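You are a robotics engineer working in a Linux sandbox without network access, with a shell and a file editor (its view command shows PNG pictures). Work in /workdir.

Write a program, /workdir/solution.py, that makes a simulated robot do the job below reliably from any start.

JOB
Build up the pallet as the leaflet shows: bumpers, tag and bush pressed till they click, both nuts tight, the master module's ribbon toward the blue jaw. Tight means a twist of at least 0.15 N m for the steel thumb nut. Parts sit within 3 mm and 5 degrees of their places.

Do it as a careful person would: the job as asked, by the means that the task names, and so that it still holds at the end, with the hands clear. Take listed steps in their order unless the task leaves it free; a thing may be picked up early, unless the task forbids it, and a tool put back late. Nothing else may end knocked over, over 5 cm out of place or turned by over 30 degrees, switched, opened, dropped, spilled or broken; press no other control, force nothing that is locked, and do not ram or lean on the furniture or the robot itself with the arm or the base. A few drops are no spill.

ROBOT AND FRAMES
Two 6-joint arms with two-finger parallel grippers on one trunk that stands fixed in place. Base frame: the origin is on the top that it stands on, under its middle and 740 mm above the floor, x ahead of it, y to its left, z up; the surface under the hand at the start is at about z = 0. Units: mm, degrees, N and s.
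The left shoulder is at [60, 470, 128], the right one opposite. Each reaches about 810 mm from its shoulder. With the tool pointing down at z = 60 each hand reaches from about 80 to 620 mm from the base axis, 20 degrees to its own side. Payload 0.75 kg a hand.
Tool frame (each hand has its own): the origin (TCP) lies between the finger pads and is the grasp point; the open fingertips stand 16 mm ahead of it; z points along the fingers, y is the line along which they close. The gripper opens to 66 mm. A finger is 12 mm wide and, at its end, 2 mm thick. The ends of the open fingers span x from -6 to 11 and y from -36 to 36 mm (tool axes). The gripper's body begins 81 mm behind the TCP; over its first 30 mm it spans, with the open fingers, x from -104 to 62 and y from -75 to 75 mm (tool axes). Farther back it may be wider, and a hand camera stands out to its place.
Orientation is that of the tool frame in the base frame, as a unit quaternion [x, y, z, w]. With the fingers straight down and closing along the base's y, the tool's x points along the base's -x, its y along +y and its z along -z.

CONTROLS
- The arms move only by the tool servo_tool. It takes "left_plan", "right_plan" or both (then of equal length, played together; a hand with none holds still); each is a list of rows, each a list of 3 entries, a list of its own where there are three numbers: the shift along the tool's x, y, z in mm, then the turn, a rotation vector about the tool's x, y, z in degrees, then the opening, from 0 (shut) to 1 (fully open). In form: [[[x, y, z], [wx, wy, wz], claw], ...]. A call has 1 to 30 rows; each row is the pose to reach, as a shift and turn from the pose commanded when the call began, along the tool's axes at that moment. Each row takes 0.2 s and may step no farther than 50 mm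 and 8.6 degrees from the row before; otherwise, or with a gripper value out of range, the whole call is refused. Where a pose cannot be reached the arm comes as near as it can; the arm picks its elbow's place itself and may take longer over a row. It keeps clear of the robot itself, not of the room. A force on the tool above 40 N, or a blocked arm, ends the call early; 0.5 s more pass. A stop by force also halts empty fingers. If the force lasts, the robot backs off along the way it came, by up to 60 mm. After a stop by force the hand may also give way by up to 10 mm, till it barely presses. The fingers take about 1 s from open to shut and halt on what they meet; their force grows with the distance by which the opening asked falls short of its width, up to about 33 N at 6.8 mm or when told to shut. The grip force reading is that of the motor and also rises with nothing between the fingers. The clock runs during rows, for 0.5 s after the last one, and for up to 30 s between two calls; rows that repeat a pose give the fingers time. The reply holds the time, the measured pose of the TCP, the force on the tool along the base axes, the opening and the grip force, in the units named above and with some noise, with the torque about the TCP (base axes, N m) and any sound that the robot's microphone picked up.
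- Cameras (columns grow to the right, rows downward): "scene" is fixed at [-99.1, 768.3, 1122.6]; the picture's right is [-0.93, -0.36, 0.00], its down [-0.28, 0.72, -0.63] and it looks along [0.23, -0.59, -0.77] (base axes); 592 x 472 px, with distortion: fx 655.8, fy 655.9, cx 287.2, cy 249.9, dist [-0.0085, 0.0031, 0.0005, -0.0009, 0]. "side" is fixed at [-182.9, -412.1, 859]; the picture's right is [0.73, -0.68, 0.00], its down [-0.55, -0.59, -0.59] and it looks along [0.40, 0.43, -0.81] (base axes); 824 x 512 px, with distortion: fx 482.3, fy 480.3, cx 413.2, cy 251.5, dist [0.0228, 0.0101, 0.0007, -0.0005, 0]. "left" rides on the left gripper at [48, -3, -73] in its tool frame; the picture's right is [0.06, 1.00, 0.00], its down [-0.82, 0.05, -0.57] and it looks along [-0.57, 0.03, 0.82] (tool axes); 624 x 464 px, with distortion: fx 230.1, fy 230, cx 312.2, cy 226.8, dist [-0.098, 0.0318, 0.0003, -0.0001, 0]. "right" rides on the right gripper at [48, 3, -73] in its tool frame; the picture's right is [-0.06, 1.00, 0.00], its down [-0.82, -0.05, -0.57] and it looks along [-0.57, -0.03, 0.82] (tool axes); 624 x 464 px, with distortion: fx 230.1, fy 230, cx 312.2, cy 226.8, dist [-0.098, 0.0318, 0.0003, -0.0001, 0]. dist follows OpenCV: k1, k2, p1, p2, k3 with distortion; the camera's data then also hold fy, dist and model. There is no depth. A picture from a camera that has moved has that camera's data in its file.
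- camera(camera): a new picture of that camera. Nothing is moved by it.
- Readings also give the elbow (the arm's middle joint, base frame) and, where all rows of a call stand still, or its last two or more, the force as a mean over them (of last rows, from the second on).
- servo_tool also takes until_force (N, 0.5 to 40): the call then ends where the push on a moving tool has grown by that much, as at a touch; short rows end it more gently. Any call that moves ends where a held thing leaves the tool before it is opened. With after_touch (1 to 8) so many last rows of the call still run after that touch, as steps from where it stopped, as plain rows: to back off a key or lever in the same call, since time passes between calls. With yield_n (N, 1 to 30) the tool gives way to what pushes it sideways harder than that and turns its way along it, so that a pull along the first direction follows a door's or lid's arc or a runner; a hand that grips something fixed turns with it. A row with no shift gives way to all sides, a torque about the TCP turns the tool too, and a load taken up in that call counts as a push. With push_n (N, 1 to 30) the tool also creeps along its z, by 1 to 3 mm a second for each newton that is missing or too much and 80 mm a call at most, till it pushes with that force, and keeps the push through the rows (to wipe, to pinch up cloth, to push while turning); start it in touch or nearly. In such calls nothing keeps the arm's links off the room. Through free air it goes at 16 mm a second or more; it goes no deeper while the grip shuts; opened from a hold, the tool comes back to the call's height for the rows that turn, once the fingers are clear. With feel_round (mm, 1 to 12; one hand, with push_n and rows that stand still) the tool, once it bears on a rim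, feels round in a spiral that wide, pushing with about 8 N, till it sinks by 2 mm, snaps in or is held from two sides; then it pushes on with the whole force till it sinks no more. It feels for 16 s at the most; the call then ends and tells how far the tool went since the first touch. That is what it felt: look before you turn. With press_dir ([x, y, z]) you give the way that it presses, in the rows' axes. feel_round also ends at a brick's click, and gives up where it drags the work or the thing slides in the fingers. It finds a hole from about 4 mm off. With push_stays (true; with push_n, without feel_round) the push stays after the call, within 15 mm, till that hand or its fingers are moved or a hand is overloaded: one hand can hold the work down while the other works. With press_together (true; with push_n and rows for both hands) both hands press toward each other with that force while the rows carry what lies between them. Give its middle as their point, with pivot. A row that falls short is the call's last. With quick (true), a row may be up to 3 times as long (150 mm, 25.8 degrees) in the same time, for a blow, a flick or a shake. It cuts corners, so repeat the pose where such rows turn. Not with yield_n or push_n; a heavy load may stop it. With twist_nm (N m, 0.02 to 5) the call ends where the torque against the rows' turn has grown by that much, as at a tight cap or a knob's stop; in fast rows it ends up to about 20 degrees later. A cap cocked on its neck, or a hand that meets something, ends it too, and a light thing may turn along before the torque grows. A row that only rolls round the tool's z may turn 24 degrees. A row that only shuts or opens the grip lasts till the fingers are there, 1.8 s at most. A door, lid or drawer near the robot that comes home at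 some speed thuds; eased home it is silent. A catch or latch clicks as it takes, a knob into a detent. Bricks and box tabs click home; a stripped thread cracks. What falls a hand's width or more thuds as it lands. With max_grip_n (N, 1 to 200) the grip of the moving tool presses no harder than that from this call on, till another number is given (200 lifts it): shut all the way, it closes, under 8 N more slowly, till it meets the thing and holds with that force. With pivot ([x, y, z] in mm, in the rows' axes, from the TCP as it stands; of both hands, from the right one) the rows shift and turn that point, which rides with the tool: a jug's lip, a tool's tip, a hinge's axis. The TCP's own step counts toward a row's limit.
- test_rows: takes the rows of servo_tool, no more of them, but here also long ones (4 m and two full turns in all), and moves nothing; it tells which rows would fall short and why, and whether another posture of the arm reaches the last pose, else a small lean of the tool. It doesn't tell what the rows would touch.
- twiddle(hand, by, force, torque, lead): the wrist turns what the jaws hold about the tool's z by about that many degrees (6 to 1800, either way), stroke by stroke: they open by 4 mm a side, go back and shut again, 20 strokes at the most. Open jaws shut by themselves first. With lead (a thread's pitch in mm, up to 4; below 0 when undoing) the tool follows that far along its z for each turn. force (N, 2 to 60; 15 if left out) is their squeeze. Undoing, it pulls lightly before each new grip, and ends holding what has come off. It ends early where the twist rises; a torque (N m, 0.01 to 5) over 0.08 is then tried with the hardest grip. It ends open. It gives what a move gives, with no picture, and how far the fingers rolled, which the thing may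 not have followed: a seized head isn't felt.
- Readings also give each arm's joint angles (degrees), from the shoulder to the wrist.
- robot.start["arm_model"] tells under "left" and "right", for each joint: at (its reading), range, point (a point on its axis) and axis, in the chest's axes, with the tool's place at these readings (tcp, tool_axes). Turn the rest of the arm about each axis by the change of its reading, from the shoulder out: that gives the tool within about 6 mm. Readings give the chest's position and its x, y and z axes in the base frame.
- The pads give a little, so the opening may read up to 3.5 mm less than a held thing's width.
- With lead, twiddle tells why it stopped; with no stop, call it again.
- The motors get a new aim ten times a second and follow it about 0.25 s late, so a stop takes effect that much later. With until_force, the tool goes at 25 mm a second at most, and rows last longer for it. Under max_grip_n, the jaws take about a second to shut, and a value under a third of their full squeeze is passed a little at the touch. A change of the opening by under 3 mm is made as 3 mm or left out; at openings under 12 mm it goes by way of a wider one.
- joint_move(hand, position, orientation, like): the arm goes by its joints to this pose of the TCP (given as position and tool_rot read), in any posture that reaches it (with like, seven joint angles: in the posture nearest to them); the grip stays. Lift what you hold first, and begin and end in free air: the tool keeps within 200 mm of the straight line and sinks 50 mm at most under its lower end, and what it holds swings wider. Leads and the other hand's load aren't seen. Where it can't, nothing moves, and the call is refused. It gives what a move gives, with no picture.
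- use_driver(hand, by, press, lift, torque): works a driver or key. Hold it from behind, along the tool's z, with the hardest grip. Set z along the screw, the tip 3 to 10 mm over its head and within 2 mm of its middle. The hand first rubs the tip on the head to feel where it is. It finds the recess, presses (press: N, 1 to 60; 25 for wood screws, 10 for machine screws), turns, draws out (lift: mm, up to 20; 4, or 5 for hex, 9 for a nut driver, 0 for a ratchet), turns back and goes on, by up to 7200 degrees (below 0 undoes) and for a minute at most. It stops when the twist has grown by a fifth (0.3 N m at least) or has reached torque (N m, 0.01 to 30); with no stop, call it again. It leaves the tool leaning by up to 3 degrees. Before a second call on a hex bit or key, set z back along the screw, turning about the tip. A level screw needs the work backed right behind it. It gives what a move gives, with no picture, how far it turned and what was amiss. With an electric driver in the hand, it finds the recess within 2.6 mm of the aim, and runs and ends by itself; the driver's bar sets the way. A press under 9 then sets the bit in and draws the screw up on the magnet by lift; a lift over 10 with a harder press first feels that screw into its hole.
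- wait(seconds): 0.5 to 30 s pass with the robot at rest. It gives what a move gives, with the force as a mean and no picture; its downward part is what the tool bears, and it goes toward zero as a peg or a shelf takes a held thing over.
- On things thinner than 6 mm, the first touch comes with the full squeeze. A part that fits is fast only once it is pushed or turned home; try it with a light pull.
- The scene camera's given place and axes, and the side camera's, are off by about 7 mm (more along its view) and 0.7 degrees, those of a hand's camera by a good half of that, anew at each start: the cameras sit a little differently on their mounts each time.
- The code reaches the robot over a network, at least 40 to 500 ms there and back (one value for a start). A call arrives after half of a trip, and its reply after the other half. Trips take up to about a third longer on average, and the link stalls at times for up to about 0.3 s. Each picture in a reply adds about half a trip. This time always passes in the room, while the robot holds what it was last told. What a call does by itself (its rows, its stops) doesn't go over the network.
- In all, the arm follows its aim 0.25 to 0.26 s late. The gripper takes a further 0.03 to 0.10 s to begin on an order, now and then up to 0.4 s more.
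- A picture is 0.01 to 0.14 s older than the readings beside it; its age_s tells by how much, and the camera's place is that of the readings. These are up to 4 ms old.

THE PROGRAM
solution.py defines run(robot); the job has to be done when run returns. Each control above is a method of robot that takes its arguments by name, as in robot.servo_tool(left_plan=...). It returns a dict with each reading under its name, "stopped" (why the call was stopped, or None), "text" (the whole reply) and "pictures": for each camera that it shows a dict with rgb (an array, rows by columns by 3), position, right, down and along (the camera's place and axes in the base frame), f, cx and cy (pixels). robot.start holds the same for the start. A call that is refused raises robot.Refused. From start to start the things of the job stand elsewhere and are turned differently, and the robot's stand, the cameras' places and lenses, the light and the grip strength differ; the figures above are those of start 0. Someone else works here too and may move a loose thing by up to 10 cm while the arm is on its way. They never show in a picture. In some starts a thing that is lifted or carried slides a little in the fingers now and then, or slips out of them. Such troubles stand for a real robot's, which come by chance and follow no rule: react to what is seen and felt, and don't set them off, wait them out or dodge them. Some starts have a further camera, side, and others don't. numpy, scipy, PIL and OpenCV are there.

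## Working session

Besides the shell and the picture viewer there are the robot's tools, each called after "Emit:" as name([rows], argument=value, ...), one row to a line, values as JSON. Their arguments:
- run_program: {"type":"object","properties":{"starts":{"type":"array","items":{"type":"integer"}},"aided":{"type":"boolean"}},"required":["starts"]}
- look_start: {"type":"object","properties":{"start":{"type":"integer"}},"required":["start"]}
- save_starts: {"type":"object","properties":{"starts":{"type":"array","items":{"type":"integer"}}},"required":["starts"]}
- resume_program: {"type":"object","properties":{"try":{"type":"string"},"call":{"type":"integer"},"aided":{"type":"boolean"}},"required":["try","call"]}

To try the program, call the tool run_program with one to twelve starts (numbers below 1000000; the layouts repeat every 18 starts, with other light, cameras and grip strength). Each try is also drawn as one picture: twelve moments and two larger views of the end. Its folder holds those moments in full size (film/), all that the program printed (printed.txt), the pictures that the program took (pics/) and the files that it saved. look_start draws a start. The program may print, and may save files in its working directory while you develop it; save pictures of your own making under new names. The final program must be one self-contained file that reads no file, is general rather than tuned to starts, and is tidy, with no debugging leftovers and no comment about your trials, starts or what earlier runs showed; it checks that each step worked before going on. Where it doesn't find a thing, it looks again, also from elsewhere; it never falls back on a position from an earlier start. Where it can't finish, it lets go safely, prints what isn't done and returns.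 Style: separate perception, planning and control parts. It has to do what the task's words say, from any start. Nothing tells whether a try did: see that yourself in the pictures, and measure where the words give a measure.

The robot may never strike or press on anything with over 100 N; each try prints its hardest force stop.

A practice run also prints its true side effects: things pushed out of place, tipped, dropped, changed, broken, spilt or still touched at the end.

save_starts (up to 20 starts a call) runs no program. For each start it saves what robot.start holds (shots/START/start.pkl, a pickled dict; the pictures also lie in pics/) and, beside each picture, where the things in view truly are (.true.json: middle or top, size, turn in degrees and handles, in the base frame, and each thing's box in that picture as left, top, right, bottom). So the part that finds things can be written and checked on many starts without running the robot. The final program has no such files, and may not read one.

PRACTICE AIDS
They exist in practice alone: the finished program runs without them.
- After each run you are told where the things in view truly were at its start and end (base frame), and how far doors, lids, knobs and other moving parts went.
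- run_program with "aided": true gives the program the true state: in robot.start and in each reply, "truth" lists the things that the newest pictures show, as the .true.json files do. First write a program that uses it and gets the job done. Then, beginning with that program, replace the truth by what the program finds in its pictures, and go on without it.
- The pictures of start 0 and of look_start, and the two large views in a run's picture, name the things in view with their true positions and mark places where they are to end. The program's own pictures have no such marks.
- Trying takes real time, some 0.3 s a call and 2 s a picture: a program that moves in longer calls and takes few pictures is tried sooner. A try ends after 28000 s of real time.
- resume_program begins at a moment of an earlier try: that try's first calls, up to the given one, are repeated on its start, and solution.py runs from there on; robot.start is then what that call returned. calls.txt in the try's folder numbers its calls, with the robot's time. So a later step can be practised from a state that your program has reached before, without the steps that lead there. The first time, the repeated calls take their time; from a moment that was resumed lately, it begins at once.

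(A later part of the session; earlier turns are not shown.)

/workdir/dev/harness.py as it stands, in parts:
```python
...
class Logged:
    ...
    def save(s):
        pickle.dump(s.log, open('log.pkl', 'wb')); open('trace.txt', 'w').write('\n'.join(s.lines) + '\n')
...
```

```bash
cd /workdir; cat src/45_views.py
```

```text
# ======================================================================================
# Perception: finding things in the picture of a hand's camera
# ======================================================================================

class View:
    """A hand camera's picture and where it was taken from."""

    def __init__(self, picture, calibration, side, angles, opening):
        self.picture, self.calibration = picture, calibration
        self.side, self.angles = side, angles
        self.fingers = gripper_shape(opening)

    @property
    def tool(self):
        return self.calibration.tool(self.side, self.angles)

    @property
    def camera(self):
        return self.calibration.camera(self.side, self.angles)

    def in_the_way(self, things):
        """The fingers and the given (shape, pose) pairs, as a Fit takes them."""
        back = inverse(self.camera)
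        return [(self.fingers, inverse(self.calibration.mount(self.side)), 1.0)] + [
            (shape, back @ placed, 1.2) for shape, placed in things]

    def fit(self, shape, guess, spread, things=()):
        """A Fit for a guess in the base frame; its result in that frame is `placed`."""
        fit = Fit(self.picture, shape, inverse(self.camera) @ guess, spread,
                  self.in_the_way(things))
        fit.placed = self.camera @ fit.pose
        return fit

    def support(self, shape, placed, things=()):
        """How well the picture bears out a shape at just this pose."""
        return Outline(self.picture, shape, inverse(self.camera) @ placed,
                       self.in_the_way(things), 3).support()

    def sight_fingers(self):
        """Corrects the camera's mount by the fingers."""
        fit = Fit(self.picture, self.fingers, *self.calibration.expectation(self.side, None))
        if fit.support > 0.5:
            self.calibration.add(self.side, None, fit)

    def sight_pallet(self, shape, things=()):
        """Corrects the calibration by the pallet; tells whether it was where expected."""
        fit = Fit(self.picture, shape, *self.calibration.expectation(self.side, self.angles),
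                  self.in_the_way(things))
        seen = fit.support > 0.5 and fit.support * fit.count > 30
        if not seen or fit.surprise > 3: trace("pallet", self.side, fit.support, fit.count, fit.count and fit.surprise)  #dev
        if seen:
            self.calibration.add(self.side, self.angles, fit)
        return seen

    def seek_pallet(self, shape):
        """The same for a calibration that may still be far off."""
        fit = find_pallet(self, shape)
        if fit:
            self.calibration.add(self.side, self.angles, fit)
        return bool(fit)

    def shows(self, points):
        """The pixels of points in the base frame, and whether the fingers leave them free."""
        seen = carry(inverse(self.camera), points)
        pixels = self.picture.project(seen)
        free = (seen[:, 2] > 0.5 * np.hypot(seen[:, 0], seen[:, 1])) & self.picture.inside(pixels)
        mount = self.calibration.mount(self.side)
        free[free] = ~self.fingers.hides(carry(mount, seen[free]), mount[:3, 3], 2.0)
        return pixels, free

    def has_colours(self, kind, placed, hidden_counts=False):
        """Whether a part of this kind at this pose would explain the colours seen there."""
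        def borne_out(paint):
            pixels, free = self.shows(carry(placed, paint.spots))
            if free.mean() < 0.7:
                return hidden_counts
            free &= ~kind.shape.hides(paint.spots + (0, 0, 1.2), eye, 0.0)
            return free.sum() < 4 or paint.suits(
                np.median(self.picture.colours(pixels[None, free])[0], axis=0))

        eye = (inverse(placed) @ self.camera)[:3, 3]
        return all(borne_out(paint) for paint in kind.paints)

    def bore_shade(self, kind, placed):
        """How bright the bore of a round part is against the face round it, or None if
        neither end of it faces the camera."""
        eye = (inverse(placed) @ self.camera)[:3, 3]
        end = kind.height if eye[2] > 0 else 0.0
        spots = np.vstack([ring(0, 0, end, 1), ring(0, 0, end, 5)])
        pixels, free = self.shows(carry(placed, spots))
        if abs(eye[2] - end) < 0.25 * norm(eye) or not free.all():
            return None
        bore, face = self.picture.colours(pixels.reshape(2, -1, 2)).sum(2)
        return float(np.median(bore) / np.median(face))


class TopView:
    """A view redrawn from above, true to scale on a level plane. Columns run along the
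    base's x and rows along its y."""

    def __init__(self, view, height, pitch, centre=None, radius=300):
        eye = view.camera[:3, 3]
        if centre is None:
            centre, radius = eye[:2], min(radius, 1.25 * (eye[2] - height))
        self.pitch, self.corner = pitch, np.asarray(centre[:2]) - radius
        knots = np.linspace(0, 2 * radius, 81)
        x, y = np.meshgrid(self.corner[0] + knots, self.corner[1] + knots)
        pixels, free = view.shows(np.c_[x.ravel(), y.ravel(), np.full(x.size, height)])
        table = np.c_[pixels, free].reshape(81, 81, 3).astype(np.float32)
        at = np.arange(0, 2 * radius, pitch, dtype=np.float32) * np.float32(40 / radius)
        table = cv2.remap(table, *np.meshgrid(at, at), cv2.INTER_LINEAR)
        column, row, columns, rows = cv2.boundingRect((table[:, :, 2] > 0.6).astype(np.uint8))
        table = table[row:row + max(rows, 1), column:column + max(columns, 1)]
        self.corner = self.place(row, column)
        self.valid = table[:, :, 2] > 0.6
        self.image = view.picture.colours(table[:, :, :2])

    def place(self, row, column):
        return self.corner + self.pitch * np.hstack([column, row])


def peaks_of(score, apart, most):
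    """Rows and columns of the highest local maxima."""
    crest = cv2.dilate(score, np.ones((2 * apart + 1, 2 * apart + 1), np.uint8))
    rows, columns = np.nonzero((score == crest) & (score > 0))
    order = np.argsort(-score[rows, columns])[:most]
    return list(zip(rows[order], columns[order]))


def find_pallet(view, shape):
    """Looks for a dark square of the pallet's size and returns the best Fit there, if any."""
    top = TopView(view, DECK, 4.0, view.camera[:3, 3], 360)
    valid = top.valid.astype(np.float32)
    shade = np.log(top.image.max(2).clip(20, None))
    dark = np.tanh(4 * (np.percentile(shade[top.valid], 65) - 0.4 - shade)) * valid
    offsets = np.stack(np.meshgrid(*[np.arange(-36, 37) * top.pitch] * 2), axis=2)
    yaws, scores = np.arange(0, 90, 5), []
    for yaw in yaws:
        reach = np.abs(offsets @ turn((0, 0, yaw))[:2, :2]).max(2)
        pattern = np.select([reach < 80, reach < 104], [1, -1], 0).astype(np.float32)
        scores.append(cv2.filter2D(dark, -1, pattern, borderType=cv2.BORDER_CONSTANT))
    scores = np.array(scores, np.float32)
    for row, column in peaks_of(scores.max(0), 15, 2):
        yaw = yaws[scores[:, row, column].argmax()]
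        fits = [view.fit(shape, flat_pose(*top.place(row, column), 0, yaw + quarter),
                         variances(6, 6, 8, 3.5, 3.5, 2.5)) for quarter in (0, 90, 180, 270)]
        fits = [view.fit(shape, fit.placed, variances(2, 2, 3, 1.5, 1.5, 1)) for fit in fits]
        best = max(fits, key=lambda fit: fit.support)
        if best.count * (best.support - 0.45) > 45:
            return best
    return None


def face_pattern(kind, yaw, pitch):
    """The edge field of a part's face as seen from above."""
    points, tangents, _ = kind.shape.edge_points(np.array([0, 0, 1e4]), 0.5e-4 * pitch)
    on_face = np.abs(points[:, 2] - kind.face) < 2.5
    spin = turn((0, 0, yaw))[:2, :2].T
    half = int(kind.radius / pitch) + 2
    cells = np.rint(points[on_face, :2] @ spin / pitch).astype(int) + half
    pattern = np.zeros((2 * half + 1, 2 * half + 1, 2), np.float32)
    np.add.at(pattern, (cells[:, 1], cells[:, 0]), -doubled(tangents[on_face, :2] @ spin))
    return pattern / on_face.sum()


def likely_places(view, kind, floor, centre, radius):
    """Poses at which the edges of a kind's face match the picture, the best first."""
    pitch = max(0.8, (view.camera[2, 3] - floor) / 220)
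    top = TopView(view, floor + kind.face, pitch, centre, radius)
    field = edge_field(top.image, 0.9, 7.0) * top.valid[:, :, None]
    step = np.clip(170 / kind.radius, 2.5, 12)
    yaws = np.linspace(0, 180, int(180 / step), endpoint=False) if kind.period else np.zeros(1)
    best = np.zeros(top.valid.shape, np.float32)
    best_yaw = best.copy()
    for yaw in yaws:
        pattern = face_pattern(kind, yaw, pitch)
        score = sum(cv2.filter2D(field[:, :, k], -1, pattern[:, :, k]) for k in (0, 1))
        best_yaw[score > best], best = yaw, np.maximum(best, score)
    return [flat_pose(*top.place(row, column), floor, best_yaw[row, column] + flip)
            for row, column in peaks_of(best * (best > 0.12), 5, 25)
            for flip in ((0, 180) if kind.period == 360 else (0,))]


def find_parts(view, kinds, floor=TRAY, centre=None, radius=300, sway=0.7):
    """The parts of the given kinds that stand at about the floor's height, upright within
    about `sway` degrees."""
    found = []
    for kind in kinds:
        guesses = [guess for guess in likely_places(view, kind, floor, centre, radius)
                   if view.has_colours(kind, guess)]
        for guess in guesses[:6]:
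            fit = view.fit(kind.shape, guess,
                           variances(1.5, 1.5, 2.5, sway, sway, 3 if kind.period else 0.1))
            if fit.support > kind.least and fit.count > 20 and view.has_colours(kind, fit.placed):
                found.append(Part(kind, fit.placed, fit.spread, fit.support))
    return without_overlaps(found)


def busy_places(view, kind, floor):
    """Places where a patch of a part's size holds edges of all directions, the best first."""
    top = TopView(view, floor + kind.height / 2, 1.5)
    field = edge_field(top.image, 0.9, 7.0) * cv2.erode(top.valid.astype(np.uint8),
                                                        np.ones((7, 7), np.uint8))[:, :, None]
    blur = 0.7 * kind.radius / top.pitch
    score = (cv2.GaussianBlur(np.linalg.norm(field, axis=2), (0, 0), blur)
             - np.linalg.norm(cv2.GaussianBlur(field, (0, 0), blur), axis=2))
    return [np.r_[top.place(row, column), floor]
            for row, column in peaks_of(score * (score > 0.04), int(blur), 30)]


def identify(views, kind, place, things, tilts, sway):
    """The part that explains most edges at a place, or None. It lies within about `sway`
    degrees of one of the tilts."""
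    def fit(view, guess, slip, spin):
        level = twist_map(inverse(guess) @ pose(carry(guess, (0, 0, kind.height / 2))))
        spin = spin if 10 < tilt_of(guess) < 170 else 0.1
        return view.fit(kind.shape, guess,
                        level @ variances(slip, slip, 3, sway, sway, spin) @ level.T, things)

    def score(*fits):
        return sum(fit.count * (fit.support - 0.3) for fit in fits)

    def leads(slip):
        fits = [fit(views[0], kind.lying(*place, bearing, tilt), slip, 10)
                for tilt in tilts for bearing in range(0, 360, 30 if tilt % 180 else 360)]
        return sorted(fits, key=score, reverse=True)

    rough = leads(4.5)[0]
    if rough.support < 0.42:
        return None
    place = (*carry(rough.placed, (0, 0, kind.height / 2))[:2], place[2])
    best = max(([lead] + [fit(view, lead.placed, 2.5, 4) for view in views[1:]]
                for lead in leads(2.5)[:10]), key=lambda fits: score(*fits))
    support = float(np.mean([fit.support for fit in best]))
    trace("identify", np.array(place), tilt_of(best[0].placed), bearing_of(best[0].placed), [f.count for f in best], [f.support for f in best], score(*best) / len(views))  #dev
    bores = [view.bore_shade(kind, fit.placed) for view, fit in zip(views, best)]
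    bore = min([shade for shade in bores if shade is not None], default=len(views) > 1)
    trace("  bores", bore)  #dev
    if support < kind.least or score(*best) < 10 * len(views) or bore > 0.68:
        return None
    return Part(kind, best[0].placed, best[0].spread, support)


def dots_in(view):
    """Places, at about the pallet's height, of patches that may be the nest plate's dot."""
    picture, eye, (face, dot) = view.picture, view.camera[:3, 3], PLATE.paints
    mask = dot.suits(picture.smooth).astype(np.uint8)
    for (*_, width, height, area), middle in zip(*cv2.connectedComponentsWithStats(mask)[2:]):
        about = middle + ring(0, 0, 0, 0.75)[:, :2] * (width, height)
        ray = view.camera[:3, :3] @ picture.rays(middle)[0]
        if (12 < area < 1500 and area > 0.5 * width * height and ray[2] < -0.5 * norm(ray)
                and face.suits(picture.colours(about[None])).mean() > 0.7):
            yield eye + ray * (DECK - eye[2]) / ray[2]


def slants_about(view, dot):
    """The nest plate's poses with its dot at a place whose outline suits the picture best,
    one for either way that it may be rolled."""
    origin = pose(-PLATE.paints[1].spots.mean(0))
    corners = carry(origin, [(i * PLATE.length / 2, j * PLATE.breadth / 2, PLATE.face)
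                             for i, j in ((1, 1), (-1, 1), (-1, -1), (1, -1), (1, 1))])
    outline = np.linspace(corners[:-1], corners[1:], 7, axis=1).reshape(-1, 3)
    field = cv2.GaussianBlur(view.picture.edges, (0, 0), 2.5)
    for rolls in (range(-60, 1, 10), range(0, 61, 10)):
        turns = list(itertools.product(range(0, 360, 3), range(-24, 25, 6), rolls))
        rotations = Rotation.from_euler("ZYX", turns, degrees=True).as_matrix()
        points = dot + (rotations @ outline.T).transpose(0, 2, 1).reshape(-1, 3)
        pixels = view.picture.project(carry(inverse(view.camera), points)).reshape(-1, 7, 2)
        along = doubled(np.diff(pixels, axis=1).reshape(-1, 2))
        along /= np.linalg.norm(along, axis=1, keepdims=True) + 1e-9
        middles = ((pixels[:, 1:] + pixels[:, :-1]) / 2).astype(np.float32)
        found = cv2.remap(field, middles.reshape(len(turns), -1, 2), None, cv2.INTER_LINEAR)
        merit = -(found * along.reshape(found.shape)).sum((1, 2))
        yield pose(dot, rotations[merit.argmax()]) @ origin


def find_plate(view, dot, things):
    """The nest plate at whatever slant and height, with its dot in line with a place; or None."""
    def score(fit):
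        return fit.count * (fit.support - 0.45)

    eye = view.camera[:3, 3]
    fits = [view.fit(PLATE.shape, guess, variances(3, 3, 5, 5, 4, 2), things)
            for height in range(10, 80, 11)
            for guess in slants_about(view, eye + (dot - eye) * (eye[2] - height) / (eye - dot)[2])]
    best = max((view.fit(PLATE.shape, fit.placed, variances(1, 1, 3, 4, 2, 1), things)
                for fit in sorted(fits, key=score)[-3:]), key=score)
    trace("plate", best.support, best.count, best.placed[:3, 3], tilt_of(best.placed))  #dev
    if score(best) > 35 and view.has_colours(PLATE, best.placed):
        return Part(PLATE, best.placed, variances(2, 2, 3, 2, 1.5, 1), best.support)
    return None


def overlap(first, second):
    """Whether the middle of either part lies within the plan of the other."""
    def within(part, other):
        x, y, _ = np.abs(turn((0, 0, -bearing_of(other.pose))) @ (part.position - other.position))
        return x < other.kind.length / 2 + 3 and y < other.kind.breadth / 2 + 3
    return within(first, second) or within(second, first)


def without_overlaps(parts):
    kept = []
    for part in sorted(parts, key=lambda part: -part.merit):
        if not any(overlap(part, other) for other in kept):
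            kept.append(part)
    return kept
```

```bash
cd /workdir; cat src/47_workplace.py; cat src/80_builder.py
```

```text
# ======================================================================================
# Perception: what is known of the workplace
# ======================================================================================

class Workplace:
    """The pallet with what is mounted on it, the loose parts, and where the table is bare."""

    BARE_CENTRE, BARE_RADIUS, BARE_PITCH = np.array([260.0, 0.0]), 240, 4.0
    LEAFLET_GAP = 170.0     # the leaflet stands at least this far behind the pallet's middle

    def __init__(self, calibration):
        self.calibration = calibration
        self.base_shape = pallet_shape()
        self.mounted = {}       # the pose of each step's part in the pallet's axes
        self.loose = []
        self.homes = []         # the parts as they stood at first
        self.pallet_known = True
        self.refused = []       # sides and tool poses that have proved bad
        cells = int(2 * self.BARE_RADIUS / self.BARE_PITCH)
        self.bare = np.zeros((cells, cells), bool)

    @property
    def pallet(self):
        return self.calibration.pallet

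    def seat(self, step):
        if step.host is None:
            return self.pallet @ step.seat
        return self.pallet @ self.mounted[step.host] @ inverse(step.host.seat) @ step.seat

    def mounted_things(self, *but):
        return [(step.kind.shape, self.pallet @ placed)
                for step, placed in self.mounted.items() if step not in but]

    def things(self, but=None):
        return ([(self.base_shape, self.pallet)] + self.mounted_things()
                + [(part.kind.shape, part.pose) for part in self.loose if part is not but])

    def over_pallet(self, position, margin=0.0):
        return np.abs(carry(inverse(self.pallet), position)[:2]).max() < 80 + margin

    def within_work(self, position):
        return position[0] < self.pallet[0, 3] + self.LEAFLET_GAP

    def top_along(self, start, end, radius):
        """The height of the highest thing within the radius of a level way."""
        posts = [(part.position, part.kind.radius, part.top) for part in self.loose]
        posts += [((self.pallet @ placed)[:3, 3], step.kind.radius, placed[2, 3] + step.kind.height)
                  for step, placed in self.mounted.items()]
        posts += [(self.pallet[:3, 3], 115, 23)]
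        posts += [(carry(self.pallet, (x, 0, 0)), 5, 50) for x in (-58, 58)]
        way, top = end[:2] - start[:2], TRAY_RIM
        for position, size, height in posts:
            share = np.clip((position[:2] - start[:2]) @ way / (way @ way + 1e-6), 0, 1)
            if norm(start[:2] + share * way - position[:2]) < radius + size:
                top = max(top, height)
        return top

    # ---- the pallet and what is on it

    def see_pallet(self, view, extra=()):
        """Follows the pallet, which slides when it is pushed; tells whether it was seen."""
        for slide in (0.7, 5.0):
            self.calibration.loosen(slide)
            if view.sight_pallet(self.base_shape, self.mounted_things() + list(extra)):
                self.pallet_known = True
                return True
        self.pallet_known = False
        return False

    def find_pallet_anew(self, view):
        """Looks all over a picture for the pallet with what is mounted on it."""
        assembly = pallet_shape()
        for step, placed in self.mounted.items():
            assembly.add(step.kind.shape, placed)
        fit = find_pallet(view, assembly)
        if fit:
            self.calibration.loosen(5.0)
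            self.calibration.expect_pallet(fit.placed)
        return bool(fit) and self.see_pallet(view)

    def see_host(self, view, step, extra=()):
        """Measures where the part that carries a step's seat lies within its play."""
        host = step.host
        fit = view.fit(host.kind.shape, self.pallet @ self.mounted[host],
                       variances(0.5, 0.5, 0.2, 0.1, 0.1, 0.5 if host.kind.period else 0.1),
                       self.mounted_things(host) + list(extra))
        trace("host", fit.support, fit.count, twist_between(self.pallet @ host.seat, fit.placed))  #dev
        if fit.support > host.kind.least and fit.count > 30:
            self.mount(host, fit.placed)

    def mount(self, step, placed):
        local = inverse(self.pallet) @ placed
        yaw = wrap(yaw_of(local), step.kind.period) if step.kind.period else 0.0
        self.mounted[step] = flat_pose(*local[:2, 3], step.seat[2, 3], yaw)

    def see_at_seat(self, view, step, height):
        """The step's part as it is seen at about this height over its seat, or None."""
        kind, things = step.kind, [(self.base_shape, self.pallet)] + self.mounted_things(step)
        spin = 2.0 if kind.period else 0.1
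        guess = pose((0, 0, height)) @ self.seat(step)
        close, wide = (view.fit(kind.shape, guess, spread, things)
                       for spread in (variances(0.8, 0.8, 1.2, 1.5, 1.5, spin),
                                      variances(3, 3, 4, 9, 9, 2 * spin)))
        trace("at seat", [(f.support, f.count, twist_between(self.seat(step), f.placed)) for f in (close, wide)])  #dev
        fit = wide if wide.support > max(close.support + 0.15, kind.least + 0.1) else close
        coloured = any(view.has_colours(kind, placed, True) for placed in (fit.placed, guess))
        if fit.support > (0.65 * kind.least if coloured else 0.8):
            return Part(kind, fit.placed, fit.spread, fit.support)
        return None

    # ---- loose parts

    def parts_of(self, kind):
        return [part for part in self.loose if part.kind is kind]

    def see_parts(self, view, kinds):
        """Notes the parts of these kinds that lie about; returns them."""
        found = [part for part in find_parts(view, kinds) if not self.over_pallet(part.position)
                 and self.within_work(part.position)]
        found = [part for part in found if not any(
            overlap(part, old) and old.kind is not part.kind and old.merit > part.merit
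            for old in self.loose)]
        self.loose = found + [old for old in self.loose
                              if not any(overlap(part, old) for part in found)]
        trace("found", [(p.kind.name[-6:], p.support) for p in found])  #dev
        return found

    def see_plate(self, view):
        """Looks for the nest plate, which may have fallen askew, even onto the pallet."""
        others = [part for part in self.loose if part.kind is not PLATE]
        found = [find_plate(view, dot, self.mounted_things())
                 for dot in dots_in(view) if self.within_work(dot)]
        found = [part for part in found if part] or self.see_parts(view, [PLATE])
        self.loose = others + sorted(found, key=lambda part: part.support)[-1:]

    def see_on_pallet(self, views, kind):
        """Looks for a part that has fallen onto the pallet or onto what is mounted there.
        One view doesn't tell its height, so it has to suit two of them."""
        found, things = [], self.mounted_things()
        slip = variances(1, 1, 1, 1, 1, 1 if kind.period else 0.1)
        for view, floor in itertools.product(views, np.arange(DECK, 66, 7)):
            for lead in find_parts(view, [kind], floor, self.pallet[:3, 3], 100, 6):
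                for other in set(views) - {view}:
                    fit = other.fit(kind.shape, lead.pose, lead.spread + slip, things)
                    if fit.support > kind.least and other.has_colours(kind, fit.placed):
                        found.append(Part(kind, fit.placed, fit.spread,
                                          view.support(kind.shape, fit.placed, things)))
        found = [part for part in found if part.support > 0.85 * kind.least
                 and self.over_pallet(part.position) and self.vacant(part.position, kind)]
        trace("on pallet", kind.name, [(p.position, tilt_of(p.pose), p.support) for p in found])  #dev
        self.loose += sorted(found, key=lambda part: part.support)[-1:]

    def vacant(self, place, kind):
        """Whether no known part is where the middle of one that stood at this place would be."""
        return clearance([place + (0, 0, kind.height / 2)], self.things()[1:]) > 4

    def floor_at(self, place):
        """The height of what a part that has fallen at this place would lie on."""
        if not self.over_pallet(place):
            return TRAY
        for step, placed in self.mounted.items():
            x, y, _ = np.abs(carry(inverse(self.pallet @ placed), place))
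            if step.kind is PLATE and x < PLATE.length / 2 and y < PLATE.breadth / 2:
                return placed[2, 3] + PLATE.face
        return DECK

    def suspects(self, view, kind):
        """Places where the view shows what may be a part of this kind that isn't known yet."""
        def unexplained(place):
            return (self.within_work(place) and self.floor_at(place) == place[2]
                    and self.vacant(place, kind))

        def distance(place):
            return norm(place[:2] - view.tool[:2, 3])

        yield from filter(unexplained, [np.r_[part.position[:2], TRAY]
                                        for part in find_parts(view, [kind])])
        for floor in (TRAY, DECK, DECK + PILLAR.height + PLATE.face):
            places = [place for place in busy_places(view, kind, floor)
                      if unexplained(place) and distance(place) < 130]
            for place in sorted(places[:8], key=distance)[:4]:
                part = self.identify([view], kind, place)
                if part:
                    yield np.r_[part.position[:2], floor]

    def identify(self, views, kind, place):
        near = [thing for thing in self.things() if clearance([place], [thing]) < 35]
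        part = identify(views, kind, place, near, (0,) + kind.falls, 1)
        if part is None and len(views) > 1:     # it may be propped against something
            part = identify(views, kind, place, near, (20, 65, 115, 135, 155), 7)
        return part

    def see_again(self, view, part, just_seen=False):
        """Refines a part's pose; tells whether the part is still there."""
        kind, slip = part.kind, 1.0 if just_seen else 4.0
        spread = part.spread + variances(slip, slip, slip / 2, slip / 6, slip / 6,
                                         slip / 2 if kind.period else 0.1)
        fit = view.fit(kind.shape, part.pose, spread, self.things(part))
        trace("again", kind.name, fit.support, fit.count, twist_between(part.pose, fit.placed))  #dev
        if fit.support < 0.72 and not part.askew:
            rivals = find_parts(view, [kind], part.position[2], part.position, kind.radius + 25)
            if any(rival.support > fit.support + 0.1 and overlap(rival, part)
                   and norm(rival.position[:2] - fit.placed[:2, 3]) > 2 for rival in rivals):
                return False
        if fit.support > 0.9 * kind.least and (part.toppled
                                               or view.has_colours(kind, fit.placed, True)):
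            part.pose, part.spread, part.support = fit.placed, fit.spread, fit.support
            return True
        return just_seen and fit.support > 0.55 * kind.least

    def see_held(self, view, held):
        """Measures how a part lies in the fingers; tells whether it is seen there."""
        kind, things = held.kind, self.mounted_things()
        if held.support:
            support = view.support(kind.shape, view.tool @ held.pose, things)
            trace("still", support, held.support)  #dev
            if support > 0.78 * held.support:
                return True
        spin = 0.7 if kind.period else 0.1
        close, wide = (view.fit(kind.shape, view.tool @ held.squared(), spread, things)
                       for spread in (variances(0.9, 0.4, 0.9, 0.8, 2.5, spin),
                                      variances(3, 0.5, 3, 1.2, 10, spin)))
        fit = wide if wide.support > max(close.support + 0.06, kind.least) else close
        trace("held", [close.support, wide.support], fit.count, twist_between(view.tool @ held.meant, fit.placed))  #dev
        if fit.support < 0.7 * kind.least:
            return False
        held.pose, held.support = inverse(view.tool) @ fit.placed, fit.support
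        return True

    def free_places(self, part):
        """Places and yaws that have room for this part, because parts were taken from there."""
        kind, others = part.kind, [other for other in self.loose if other is not part]
        if kind.period:
            return [(home.position, yaw_of(home.pose) + flip) for home in self.homes
                    if home.kind is kind for flip in (0, 180)]
        return [(home.position, yaw) for home in self.homes for yaw in range(0, 360, 30)
                if all(norm((home.position - other.position)[:2])
                       > other.kind.radius + kind.radius + 20 for other in others)]

    # ---- the bare table

    def see_table(self, views):
        """Marks the cells that show the colour of the table behind the pallet."""
        tops = [TopView(view, 0, self.BARE_PITCH, self.BARE_CENTRE, self.BARE_RADIUS)
                for view in views]
        for top in tops:
            rows, columns = np.nonzero(top.valid)
            places = top.place(rows[:, None], columns[:, None])
            colours = top.image[top.valid]
            tints = colours / (colours.sum(1, keepdims=True) + 1)
            x, y = (places - self.pallet[:2, 3]).T
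            beside = (np.abs(x) > 120) & (np.abs(x) < 160) & (np.abs(y) < 70)
            if beside.sum() > 40:
                alike = np.linalg.norm(tints - np.median(tints[beside], axis=0), axis=1) < 0.035
                alike &= colours.sum(1) > 0.65 * np.median(colours[beside].sum(1))
                self.bare[self._cells(places[alike])] = True

    def _cells(self, places):
        cells = np.rint((places - self.BARE_CENTRE + self.BARE_RADIUS) / self.BARE_PITCH)
        cells = cells.astype(int).clip(0, len(self.bare) - 1)
        return cells[..., 1], cells[..., 0]

    def room_at(self, places, but=None):
        """How far the table is bare round these places."""
        bare = cv2.medianBlur(self.bare.astype(np.uint8), 3)
        room = cv2.distanceTransform(np.pad(bare[1:-1, 1:-1], 1), cv2.DIST_L2, 5)
        room = room[self._cells(places)] * self.BARE_PITCH
        for part in self.loose:
            if part is not but:
                room = np.minimum(room, np.linalg.norm(places - part.position[:2], axis=-1)
                                  - part.kind.radius)
        return room


# ======================================================================================
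# The job
# ======================================================================================

SIDES = {"left": 1, "right": -1}


class DeadEnd(Exception):
    """The job can't go on."""


class Builder:
    """Finds its bearings, then does the leaflet's stages one after the other."""

    SWEEP = ((320, 0), (215, 0), (185, 14))     # x and lean of views that cover the table's depth
    SPARE_MOVES = 14    # within one stage, for searching and for trying again

    def __init__(self, robot):
        start = robot.start
        chest = np.array(start["chest position"], float)
        chains = {side: Chain(start["arm_model"][side], chest) for side in SIDES}
        mounts = {}
        for side in SIDES:
            rotation = Rotation.from_quat(start[side + "_tool_rot"]).as_matrix()
            tool = pose(start[side + "_position"], rotation)
            mounts[side] = inverse(tool) @ Picture(start["pictures"][side]).given
        self.calibration = Calibration(chains, mounts)
        self.workplace = Workplace(self.calibration)
        self.planner = Planner(self.workplace, chains)
        self.sounds = []
        self.earlier_sounds = 0     # how many were heard before the last part was mounted
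        self.hands = {side: Hand(Arm(robot, side, chains[side], self.calibration, self.sounds),
                                 self.workplace) for side in SIDES}
        self.troubles = (Setback, robot.Refused)
        self.out = set(SIDES)       # the hands that aren't parked
        self.stages = leaflet()
        self.done = set()

    # ---- the two hands

    def park(self, side):
        hand = self.hands[side]
        hand.travel(hand_pose((280, 430 * SIDES[side], 170), 0))
        self.out.discard(side)

    def hand(self, side):
        """A hand, with the other one out of its way."""
        for other in self.out - {side}:
            self.park(other)
        self.out.add(side)
        return self.hands[side]

    def view_from(self, side, goal):
        hand = self.hand(side)
        hand.travel(goal, FULL_OPENING)
        return hand.arm.look()

    # ---- finding the pallet and the parts

    def overviews(self):
        for x in (260, 200, 320):
            for y in (40, -40, 150, -150):
                yield self.view_from("left" if y > 0 else "right", hand_pose((x, y, 200), 0))

    def locate_pallet(self, first_views):
        for view in itertools.chain(first_views, self.overviews()):
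            fit = find_pallet(view, self.workplace.base_shape)
            if fit:
                return fit.placed
        raise DeadEnd("the pallet isn't to be seen")

    def regain_pallet(self):
        if not any(self.workplace.find_pallet_anew(view) for view in self.overviews()):
            raise DeadEnd("the pallet isn't to be seen")

    def calibrate(self, side):
        """Looks at the pallet from several sides, to learn where the hand truly is."""
        chain, centre = self.hands[side].arm.chain, self.workplace.pallet[:3, 3]
        heading = chain.heading(centre)
        out, across, up = turn((0, 0, heading)).T
        centre = centre - out * max(chain.span(centre) - 500, 0)
        shape, seen, missed = self.workplace.base_shape, [], []
        for reach, height, roll, lean in ((10, 150, 0, 0 * out), (-60, 130, 0, -20 * across),
                                          (0, 110, 90, 18 * out), (10, 100, -90, -18 * out),
                                          (-20, 100, 150 * SIDES[side], 5 * across)):
            view = self.view_from(side, hand_pose(centre + reach * out + height * up,
                                                  heading + roll, lean))
            found = seen and view.sight_pallet(shape) or view.seek_pallet(shape)
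            (seen if found else missed).append(view)
        seen += [view for view in missed if seen and view.sight_pallet(shape)]
        trace("calibrated", side, len(seen), self.calibration._own(side), self.calibration.values[-3:])  #dev
        if len(seen) < 3:
            raise DeadEnd("the {} hand doesn't see the pallet".format(side))
        return seen

    def survey(self, side):
        """Notes the parts that lie on one side of the pallet."""
        y, found = self.workplace.pallet[1, 3] + 300 * SIDES[side], []
        for x, lean in self.SWEEP:
            view = self.view_from(side, hand_pose((x, y, 170), 0, (0, lean, 0)))
            found += self.workplace.see_parts(view, KINDS)
        if found:
            x, y, _ = np.median([part.position for part in found], axis=0)
            self.workplace.see_parts(self.view_from(side, hand_pose((x + 15, y, 130), 0)), KINDS)

    def get_bearings(self, start):
        views = [hand.arm.view_in(start) for hand in self.hands.values()]
        for view in views:
            view.sight_fingers()
        self.calibration.expect_pallet(self.locate_pallet(views))
        views = []
        for side in SIDES:
            views += self.calibrate(side)
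            self.survey(side)
        self.workplace.see_table(views)
        self.workplace.homes = list(self.workplace.loose)
        trace("loose", [(p.kind.name[-6:], p.position, p.support) for p in self.workplace.loose])  #dev

    def search_views(self):
        """Views from where the hands are, then from all over the table."""
        for side in list(self.out):
            x, y, _ = self.hands[side].arm.tool[:3, 3]
            for yaw in (0, 70 * SIDES[side]):
                yield self.view_from(side, off_mast(hand_pose((x, y, 140), yaw)))
        for height, yaw in ((150, 0), (110, 25)):
            for y in (300, 150, 450, 0, -150, -300, -450):
                for x, lean in self.SWEEP:
                    yield self.view_from("left" if y >= 0 else "right",
                                         hand_pose((x, y, height), yaw, (0, lean, 0)))

    def search(self, kind):
        """Looks for one more part of this kind. If it may have toppled, it is examined."""
        workplace, examined = self.workplace, []
        known = len(workplace.parts_of(kind))
        for view in self.search_views():
            if kind is PLATE:
                workplace.see_plate(view)
            elif not kind.falls:
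                workplace.see_parts(view, [kind])
            for place in workplace.suspects(view, kind) if kind.falls else ():
                if all(norm(place - old) > 12 for old in examined):
                    examined.append(place)
                    if self.examine(kind, place):
                        break
            if len(workplace.parts_of(kind)) > known:
                return
        views = self.views_of(workplace.pallet[:3, 3])
        for view in views:
            workplace.see_pallet(view)
        workplace.see_on_pallet(views, kind)
        if len(workplace.parts_of(kind)) == known:
            raise DeadEnd("a {} is missing".format(kind.name))

    def views_of(self, place):
        side, tools = self.planner.outlooks(place)
        return [self.view_from(side, tool) for tool in tools]

    def examine(self, kind, place):
        """Looks at a place from three sides; tells whether a part of this kind lies there."""
        views = self.views_of(place)
        part = self.workplace.identify(views, kind, place) if len(views) > 1 else None
        if part:
            self.workplace.loose.append(part)
        return bool(part)

    # ---- building

    def mount(self, hand, transfer):
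        step, self.earlier_sounds = transfer.step, len(self.sounds)
        hand.insert(step, transfer.seat_turn)
        hand.let_go()
        self.inspect(hand, step, 6.0 if step.finish == "screw" else 0.0)
        if step.finish is None or step.finish == "click" and hand.clicked(self.earlier_sounds):
            self.done.add(step)

    def finish(self, step):
        """Presses a mounted part till it clicks, or tightens it, as its step asks."""
        side, turn_by = self.planner.stance(step)
        trace("=====", side, "finish", step)  #dev
        hand = self.hand(side)
        if step.finish == "click" and not hand.clicked(self.earlier_sounds):
            hand.press(step, turn_by)
            if not hand.clicked(self.earlier_sounds):
                raise Setback("the {} doesn't click".format(step))
        elif step.finish == "screw":
            if not hand.screw(step):
                raise Setback("the {} isn't tight".format(step))
        else:
            hand.hover(step, turn_by)
        self.inspect(hand, step)
        self.done.add(step)

    def seat_views(self, hand, step):
        """A view of a step's seat from where the hand is, then from other sides."""
        yield hand.look_at(step)
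        side, tools = self.planner.outlooks(self.workplace.seat(step)[:3, 3])
        for tool in tools:
            hand = self.hand(side)
            hand.travel(tool, FULL_OPENING)
            yield hand.look_at(step)

    def inspect(self, hand, step, height=0.0):
        """Checks that a step's part sits in its place, or at this height over it."""
        workplace = self.workplace
        workplace.mounted.setdefault(step, inverse(workplace.pallet) @ workplace.seat(step))
        sightings = (workplace.see_at_seat(view, step, height)
                     for view in self.seat_views(hand, step))
        part = next(filter(None, sightings), None)
        checkpoint("truth", hand, step)  #dev
        if part:
            off = twist_between(workplace.seat(step), part.pose)
            if step.finish == "screw" or (norm(off[:2]) < 2.5 and off[2] < 3.5
                                          and tilt_of(part.pose) < 6):
                workplace.mount(step, part.pose)
                return
            workplace.loose.append(part)
        del workplace.mounted[step]
        raise Setback("the {} doesn't sit in its place".format(step))

    def advance(self, steps):
        """Finishes one of these steps, or mounts its part, or brings a part within reach."""
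        self.put_back()
        if not self.workplace.pallet_known:
            self.regain_pallet()
        for step in steps:
            if step in self.workplace.mounted:
                return self.finish(step)
        kind = steps[0].kind
        if len(self.workplace.parts_of(kind)) < len(steps):
            return self.search(kind)
        transfer = self.planner.next_transfer(steps)
        if transfer is None:
            self.workplace.loose.remove(self.workplace.parts_of(kind)[0])
            raise Setback("no hand gets at the {}".format(kind.name))
        trace("=====", transfer.side, transfer.step or ("relay", transfer.spot[:2, 3]), transfer.part.position, transfer.cost)  #dev
        hand = self.hand(transfer.side)
        hand.pick(transfer)
        if transfer.step:
            self.mount(hand, transfer)
        else:
            hand.set_down(transfer.spot)

    def put_back(self):
        """Returns a part that is still held to where it was taken from."""
        for hand in self.hands.values():
            if hand.held:
                hand.set_down(hand.held.origin)

    def build(self):
        for stage in self.stages:
            for _ in range(self.SPARE_MOVES + 3 * len(stage)):
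                steps = [step for step in stage if step not in self.done]
                if not steps:
                    break
                checkpoint("state", self)  #dev
                try:
                    self.advance(steps)
                except self.troubles as trouble:
                    print("Trying again:", trouble)
            if not self.done.issuperset(stage):
                raise DeadEnd("too many setbacks")

    def withdraw(self):
        """Lets go of what is held and takes the hands out of the way."""
        for _ in range(3):
            try:
                self.put_back()
                for side in list(self.out):
                    self.park(side)
                return
            except self.troubles as trouble:
                print("While withdrawing:", trouble)


def run(robot):
    builder = Builder(robot)
    try:
        builder.get_bearings(robot.start)
        builder.build()
    except (DeadEnd, Setback, robot.Refused) as reason:
        print("Giving up:", reason)
    finally:
        builder.withdraw()
    left = [str(step) for stage in builder.stages for step in stage if step not in builder.done]
    print("Not done: " + ", ".join(left) if left else "The pallet is built up.")
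```

View /workdir/runs/043_start210/film.png

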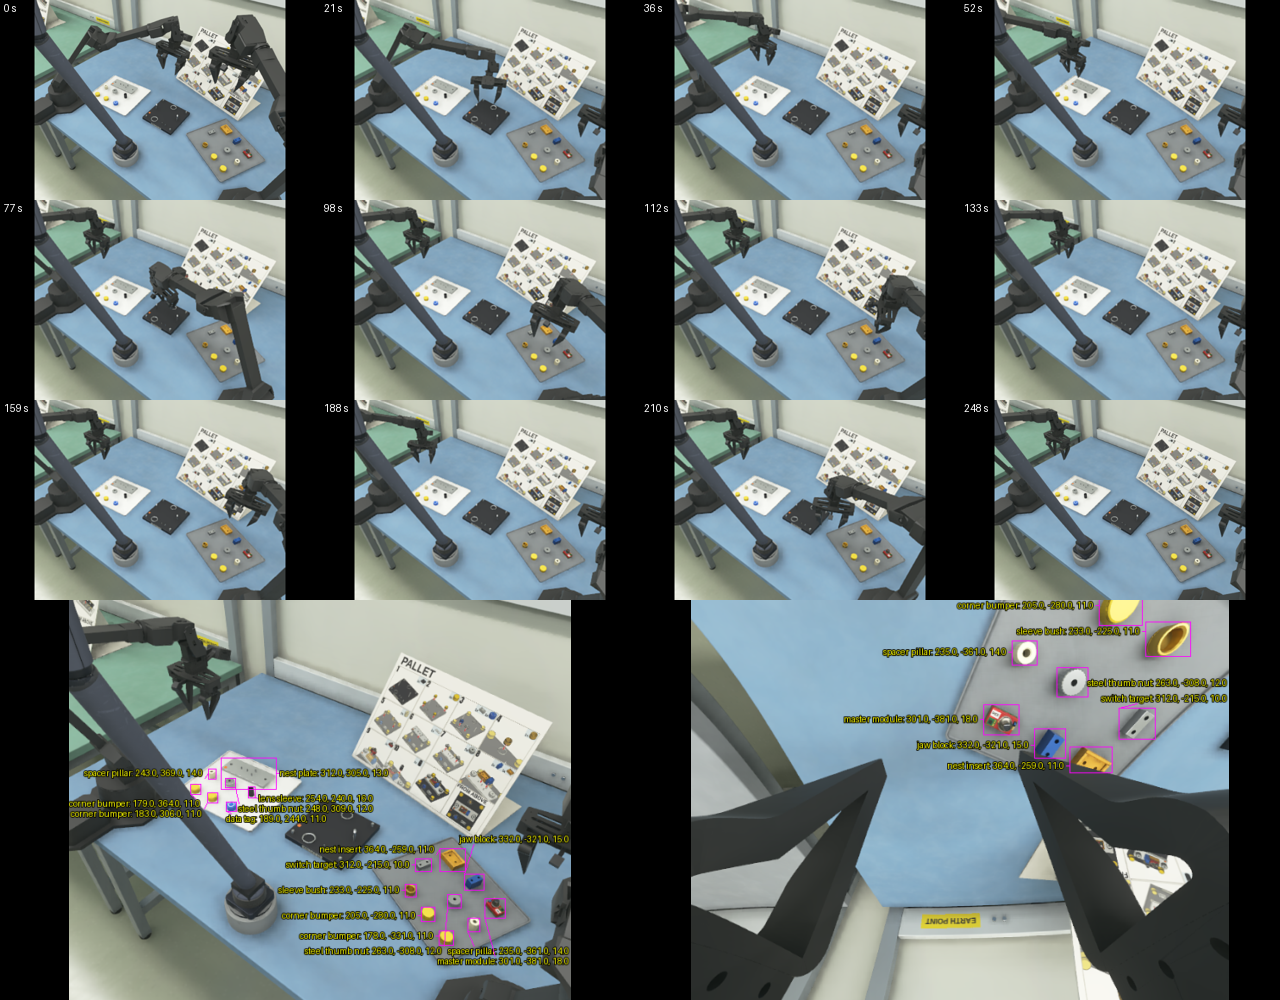

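```bash
cd /workdir; cat runs/043_start210/calls.txt | cut -c1-120 | head -70; OMP_NUM_THREADS=1 python3 - <<'E'
from PIL import Image
import glob
fs=['020_left','023_left','026_left','029_left','050_right','053_right','056_right','058_right']
W=Image.new('RGB',(624*2,464*4//2*1))
W=Image.new('RGB',(624*2,464*2))
for i,f in enumerate(['023_left','029_left','056_right','061_right']):
    W.paste(Image.open(f'runs/043_start210/pics/{f}.png'),((i%2)*624,(i//2)*464))
W.save('/tmp/a.png')
E
```

```text
1 3.0 s servo_tool
2 6.3 s servo_tool
3 6.5 s camera
4 9.1 s servo_tool
5 9.2 s camera
6 13.7 s servo_tool
7 13.8 s camera
8 20.7 s servo_tool
9 21.8 s servo_tool
10 21.9 s camera
11 28.8 s servo_tool
12 30.9 s servo_tool
13 31.0 s camera
14 35.7 s servo_tool
15 35.9 s camera
16 40.9 s servo_tool
17 41.1 s camera
18 46.3 s servo_tool
19 46.5 s camera
20 52.2 s servo_tool
21 52.4 s camera
22 58.5 s servo_tool
23 62.4 s servo_tool
24 62.6 s camera
25 65.3 s servo_tool
26 65.4 s camera
27 69.9 s servo_tool
28 70.1 s camera
29 77.0 s servo_tool
30 78.1 s servo_tool
31 78.3 s camera
32 81.8 s servo_tool
33 81.9 s camera
34 86.6 s servo_tool
35 86.8 s camera
36 92.1 s servo_tool
37 92.3 s camera
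38 97.5 s servo_tool
39 97.8 s camera
40 103.5 s servo_tool
41 103.7 s camera
42 108.6 s servo_tool
43 108.8 s camera
44 112.4 s servo_tool
45 112.6 s camera
46 116.6 s servo_tool
47 118.5 s servo_tool
48 118.7 s camera
49 120.5 s servo_tool
50 120.6 s camera
51 122.5 s servo_tool
52 122.6 s camera
53 125.0 s servo_tool
54 125.2 s camera
55 127.0 s servo_tool
56 127.2 s camera
57 129.1 s servo_tool
58 129.2 s camera
59 132.5 s servo_tool
60 132.7 s camera
61 134.5 s servo_tool
62 134.7 s camera
63 136.7 s servo_tool
64 136.8 s camera
65 141.1 s servo_tool
66 141.2 s camera
67 143.1 s servo_tool
68 143.3 s camera
69 145.1 s servo_tool
70 145.3 s camera
```

View /tmp/a.png

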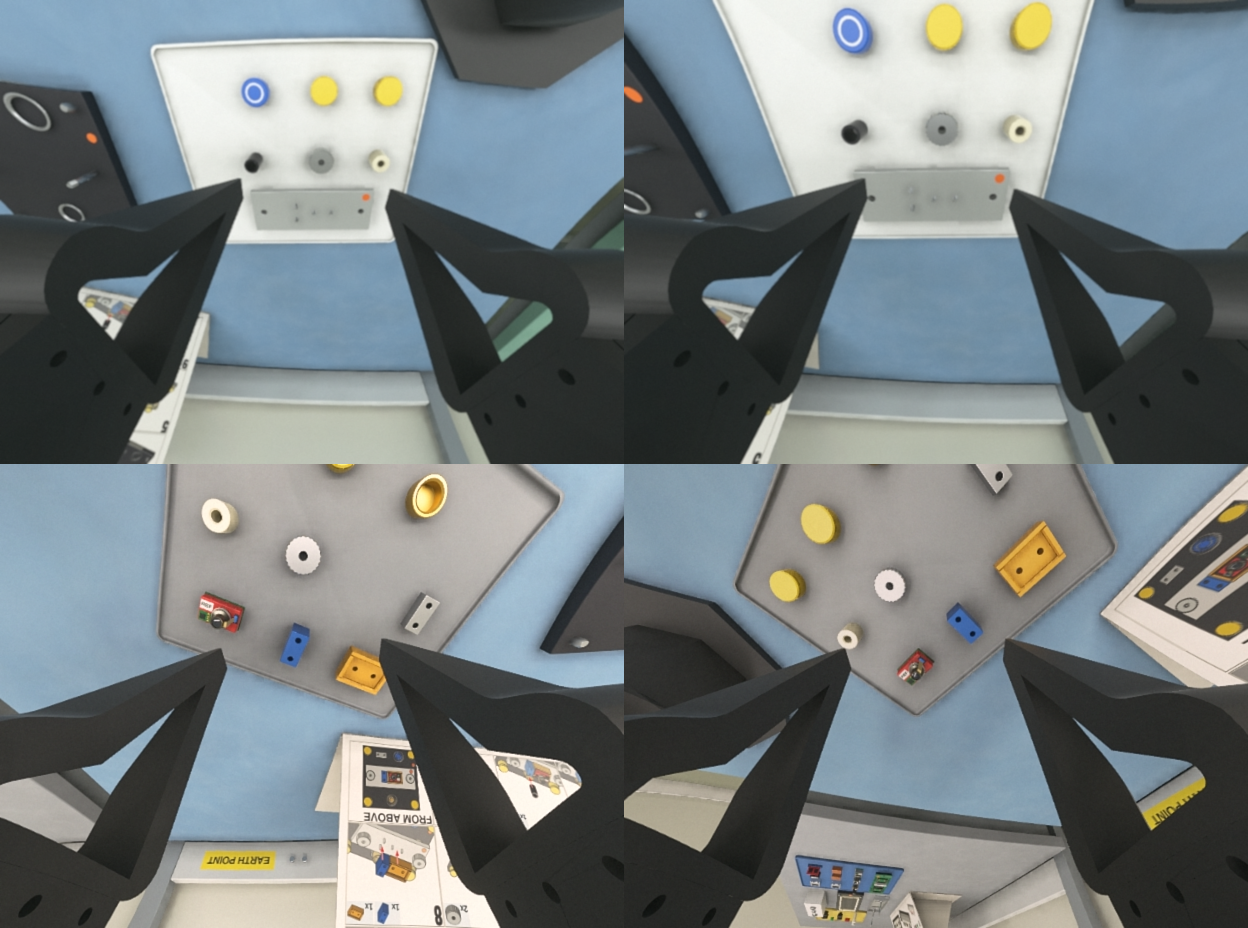

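```bash
cd /workdir; cp solution.py /workdir/dev/final_043.py; cat dev/build.sh dev/final.sh; cat dev/harness.py; cat dev/load.py; dev/build.sh dev/harness.py
```

```text
#!/bin/bash
# build.sh main_file : solution.py = sources + given main
cd /workdir; cat src/[0-8]*.py $@ > solution.py; python3 -c "import ast;ast.parse(open('solution.py').read())"
#!/bin/bash
cd /workdir; cat src/[0-8]*.py | grep -v '#dev$' > solution.py; python3 -c "import ast;ast.parse(open('solution.py').read())"


import pickle, time, io, base64, zlib, traceback
np.set_printoptions(precision=1, suppress=True, linewidth=250)
ROBOT = None
def fmt(a):
    if isinstance(a, (float, np.floating)): return '%.2f' % a
    if isinstance(a, np.ndarray): return '[' + ' '.join('%.1f' % v for v in a.ravel()) + ']'
    if isinstance(a, (list, tuple)): return '(' + ' '.join(fmt(v) for v in a) + ')' if len(a) else ''
    return str(a)
def trace(*a):
    if ROBOT is not None and hasattr(ROBOT, 'log'):
        ROBOT.lines.append('%d %s' % (ROBOT.n, ' '.join(fmt(v) for v in a)))
def extra_keys(r):
    return {k: v for k, v in r.items() if not k.startswith(('left_', 'right_', 'chest', 'left j', 'right j')) and k not in ('text', 'pictures', 'truth', 'time') and v is not None}
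def things(r):
    t = r.get('truth') or []
    return t['things'] if isinstance(t, dict) else t
class Logged:
    def __init__(s, robot, n=0):
        s.r = robot; s.start = robot.start; s.Refused = robot.Refused; s.log = []; s.lines = []; s.n = n; s.truth = []
    def __getattr__(s, name):
        f = getattr(s.r, name)
        def g(**k):
            s.n += 1
            r = f(**k); light = dict(r)
            light['pictures'] = {c: {a: b for a, b in p.items() if a != 'rgb'} for c, p in (r.get('pictures') or {}).items()}
            s.log.append(dict(n=s.n, call=name, args=k, reply=light))
            if name == 'camera': s.truth = things(r)
            e = {a: b for a, b in extra_keys(r).items() if (a != 'heard' or 'snap' not in str(b)) and not a.startswith(('stops so','stopped in'))}
            if e and name != 'camera': trace('REPLY', name, e)
            return r
        return g
    def note(s, **k): s.log[-1].update(k)
    def save(s):
        pickle.dump(s.log, open('log.pkl', 'wb')); open('trace.txt', 'w').write('\n'.join(s.lines) + '\n')
def dump_state(b):
    steps = [t for st in b.stages for t in st]
    class P(pickle.Pickler):
        def persistent_id(s, o):
            if o is ROBOT: return ('robot',)
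            if o is b.stages: return ('stages',)
            if isinstance(o, Kind): return ('kind', o.name)
            if isinstance(o, Step): return ('step', steps.index(o))
            if o is b.workplace.base_shape: return ('base',)
            if isinstance(o, type) and globals().get(o.__name__) is o: return ('class', o.__name__)
    f = io.BytesIO(); P(f).dump(b); return f.getvalue()
def load_state(data, robot):
    stages = leaflet(); steps = [t for st in stages for t in st]
    class U(pickle.Unpickler):
        def persistent_load(s, p):
            return {'robot': lambda: robot, 'stages': lambda: stages, 'kind': lambda: [k for k in KINDS if k.name == p[1]][0],
                    'step': lambda: steps[p[1]], 'base': pallet_shape, 'class': lambda: globals()[p[1]]}[p[0]]()
    return U(io.BytesIO(data)).load()
STATES = {}
def checkpoint(what, *a):
    if what == 'state':
        STATES[ROBOT.n] = zlib.compress(dump_state(a[0])); trace('STATE')
    elif ROBOT.truth:
        hand, step = a; p = hand.workplace.seat(step)[:3, 3]
        c = [t for t in ROBOT.truth if t['name'] == step.kind.name]
        if c:
            t = min(c, key=lambda t: norm(np.array(t['centre'][:2]) - p[:2]))
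            trace('TRUTH', np.array(t['centre'][:2]) - p[:2], t['foot_top_z'], t['tilt'], t['yaw'])
RESUME = None
def experiment(builder): builder.build()
real_run = run
def run(robot):
    global ROBOT
    ROBOT = Logged(robot, RESUME[0] if RESUME else 0)
    try:
        if RESUME:
            b = load_state(zlib.decompress(base64.b64decode(RESUME[1])), ROBOT)
            try: experiment(b)
            except (Setback,DeadEnd) as e: print('Giving up', e)
            b.withdraw(); print('done', len(b.done))
        else: real_run(ROBOT)
    except Exception:
        trace(traceback.format_exc()); print(traceback.format_exc()[-600:])
    finally:
        ROBOT.save(); pickle.dump(STATES, open('states.pkl', 'wb'))
import builtins
def print(*a):
    trace('PRINT', *a); builtins.print(*a)
import glob,pickle,sys,os,json,time
for f in sorted(glob.glob('/workdir/src/[0-8]*.py')): exec(compile(open(f).read(),f,'exec'))
exec(open('/workdir/dev/show.py').read())
exec(open('/workdir/dev/harness.py').read().split('import builtins')[0])
import copy
def trace(*a):
    if VERBOSE: print(' '.join(fmt(v) for v in a))
VERBOSE=False
np.set_printoptions(precision=2,suppress=True,linewidth=200)
def draw(pic,outs,f=2,crop=None):
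    im=zoom(pic.rgb,f).copy()
    for o in outs:
        if o is None or not o.count: continue
        off,w=o.matches(np.zeros(o.count),0.8)
        for p,ww in zip(o.pixels,w):
            cv2.circle(im,tuple(np.round(((p+.5)*f-.5)*8).astype(int)),7,(0,255,0) if ww>.4 else (255,0,0),-1,cv2.LINE_AA,3)
    if crop is not None: im=im[int(crop[1]*f):int(crop[3]*f),int(crop[0]*f):int(crop[2]*f)]
    return im
class Run:
    def __init__(s,d):
        s.d=d; p='/workdir/runs/'+d
        s.log=pickle.load(open(p+'/log.pkl','rb')); s.states=pickle.load(open(p+'/states.pkl','rb'))
        cams=[e for e in s.log if e['call']=='camera']
        fs=sorted([f for f in glob.glob(p+'/pics/*.png') if not os.path.basename(f).startswith('000_')],key=lambda f:int(os.path.basename(f).split('_')[0]))[-len(cams):]
        s.cam={e['n']:(e,f) for e,f in zip(cams,fs)}
        s.lines=[(int(l.split()[0]),l.rstrip()) for l in open(p+'/trace.txt') if l[0].isdigit()]
    def rgb(s,n): return cv2.imread(s.cam[n][1])[:,:,::-1].copy()
    def builder(s,n):
        if not s.states:
            b=Run('026_start18').builder(0); b.workplace.loose=[]
            for i,e in enumerate(s.log):
                if e['call']=='camera' and i and s.log[i-1]['call']!='camera':
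                    r=s.log[i-1]['reply']; sd=e['side']; d=e['reply']['pictures'][sd]
                    given=pose(d['position'],Rotation.from_matrix(np.array([d['right'],d['down'],d['along']],float).T).as_matrix())
                    b.calibration.mounts[sd]=inverse(pose(r[sd+'_position'],Rotation.from_quat(r[sd+'_tool_rot']).as_matrix()))@given
            return b
        ks=[k for k in s.states if k<n] or [min(s.states)]
        return load_state(zlib.decompress(s.states[max(ks)]),None)
    def view(s,n,b=None,after=False):
        """view, builder; calibration values as before (or after) that picture"""
        e=s.cam[n][0]; b=b or s.builder(n); b.calibration.values=e['cal'].copy()
        if after:
            nxt=[k for k in s.cam if k>n]
            if nxt: b.calibration.values=s.cam[min(nxt)][0]['cal'].copy()
        b.calibration.loosen(0)
        return View(Picture(dict(e['reply']['pictures'][e['side']],rgb=s.rgb(n))),b.calibration,e['side'],e['angles'],e['width']),b
    def truth(s,n): return things(s.cam[n][0]['reply'])
```

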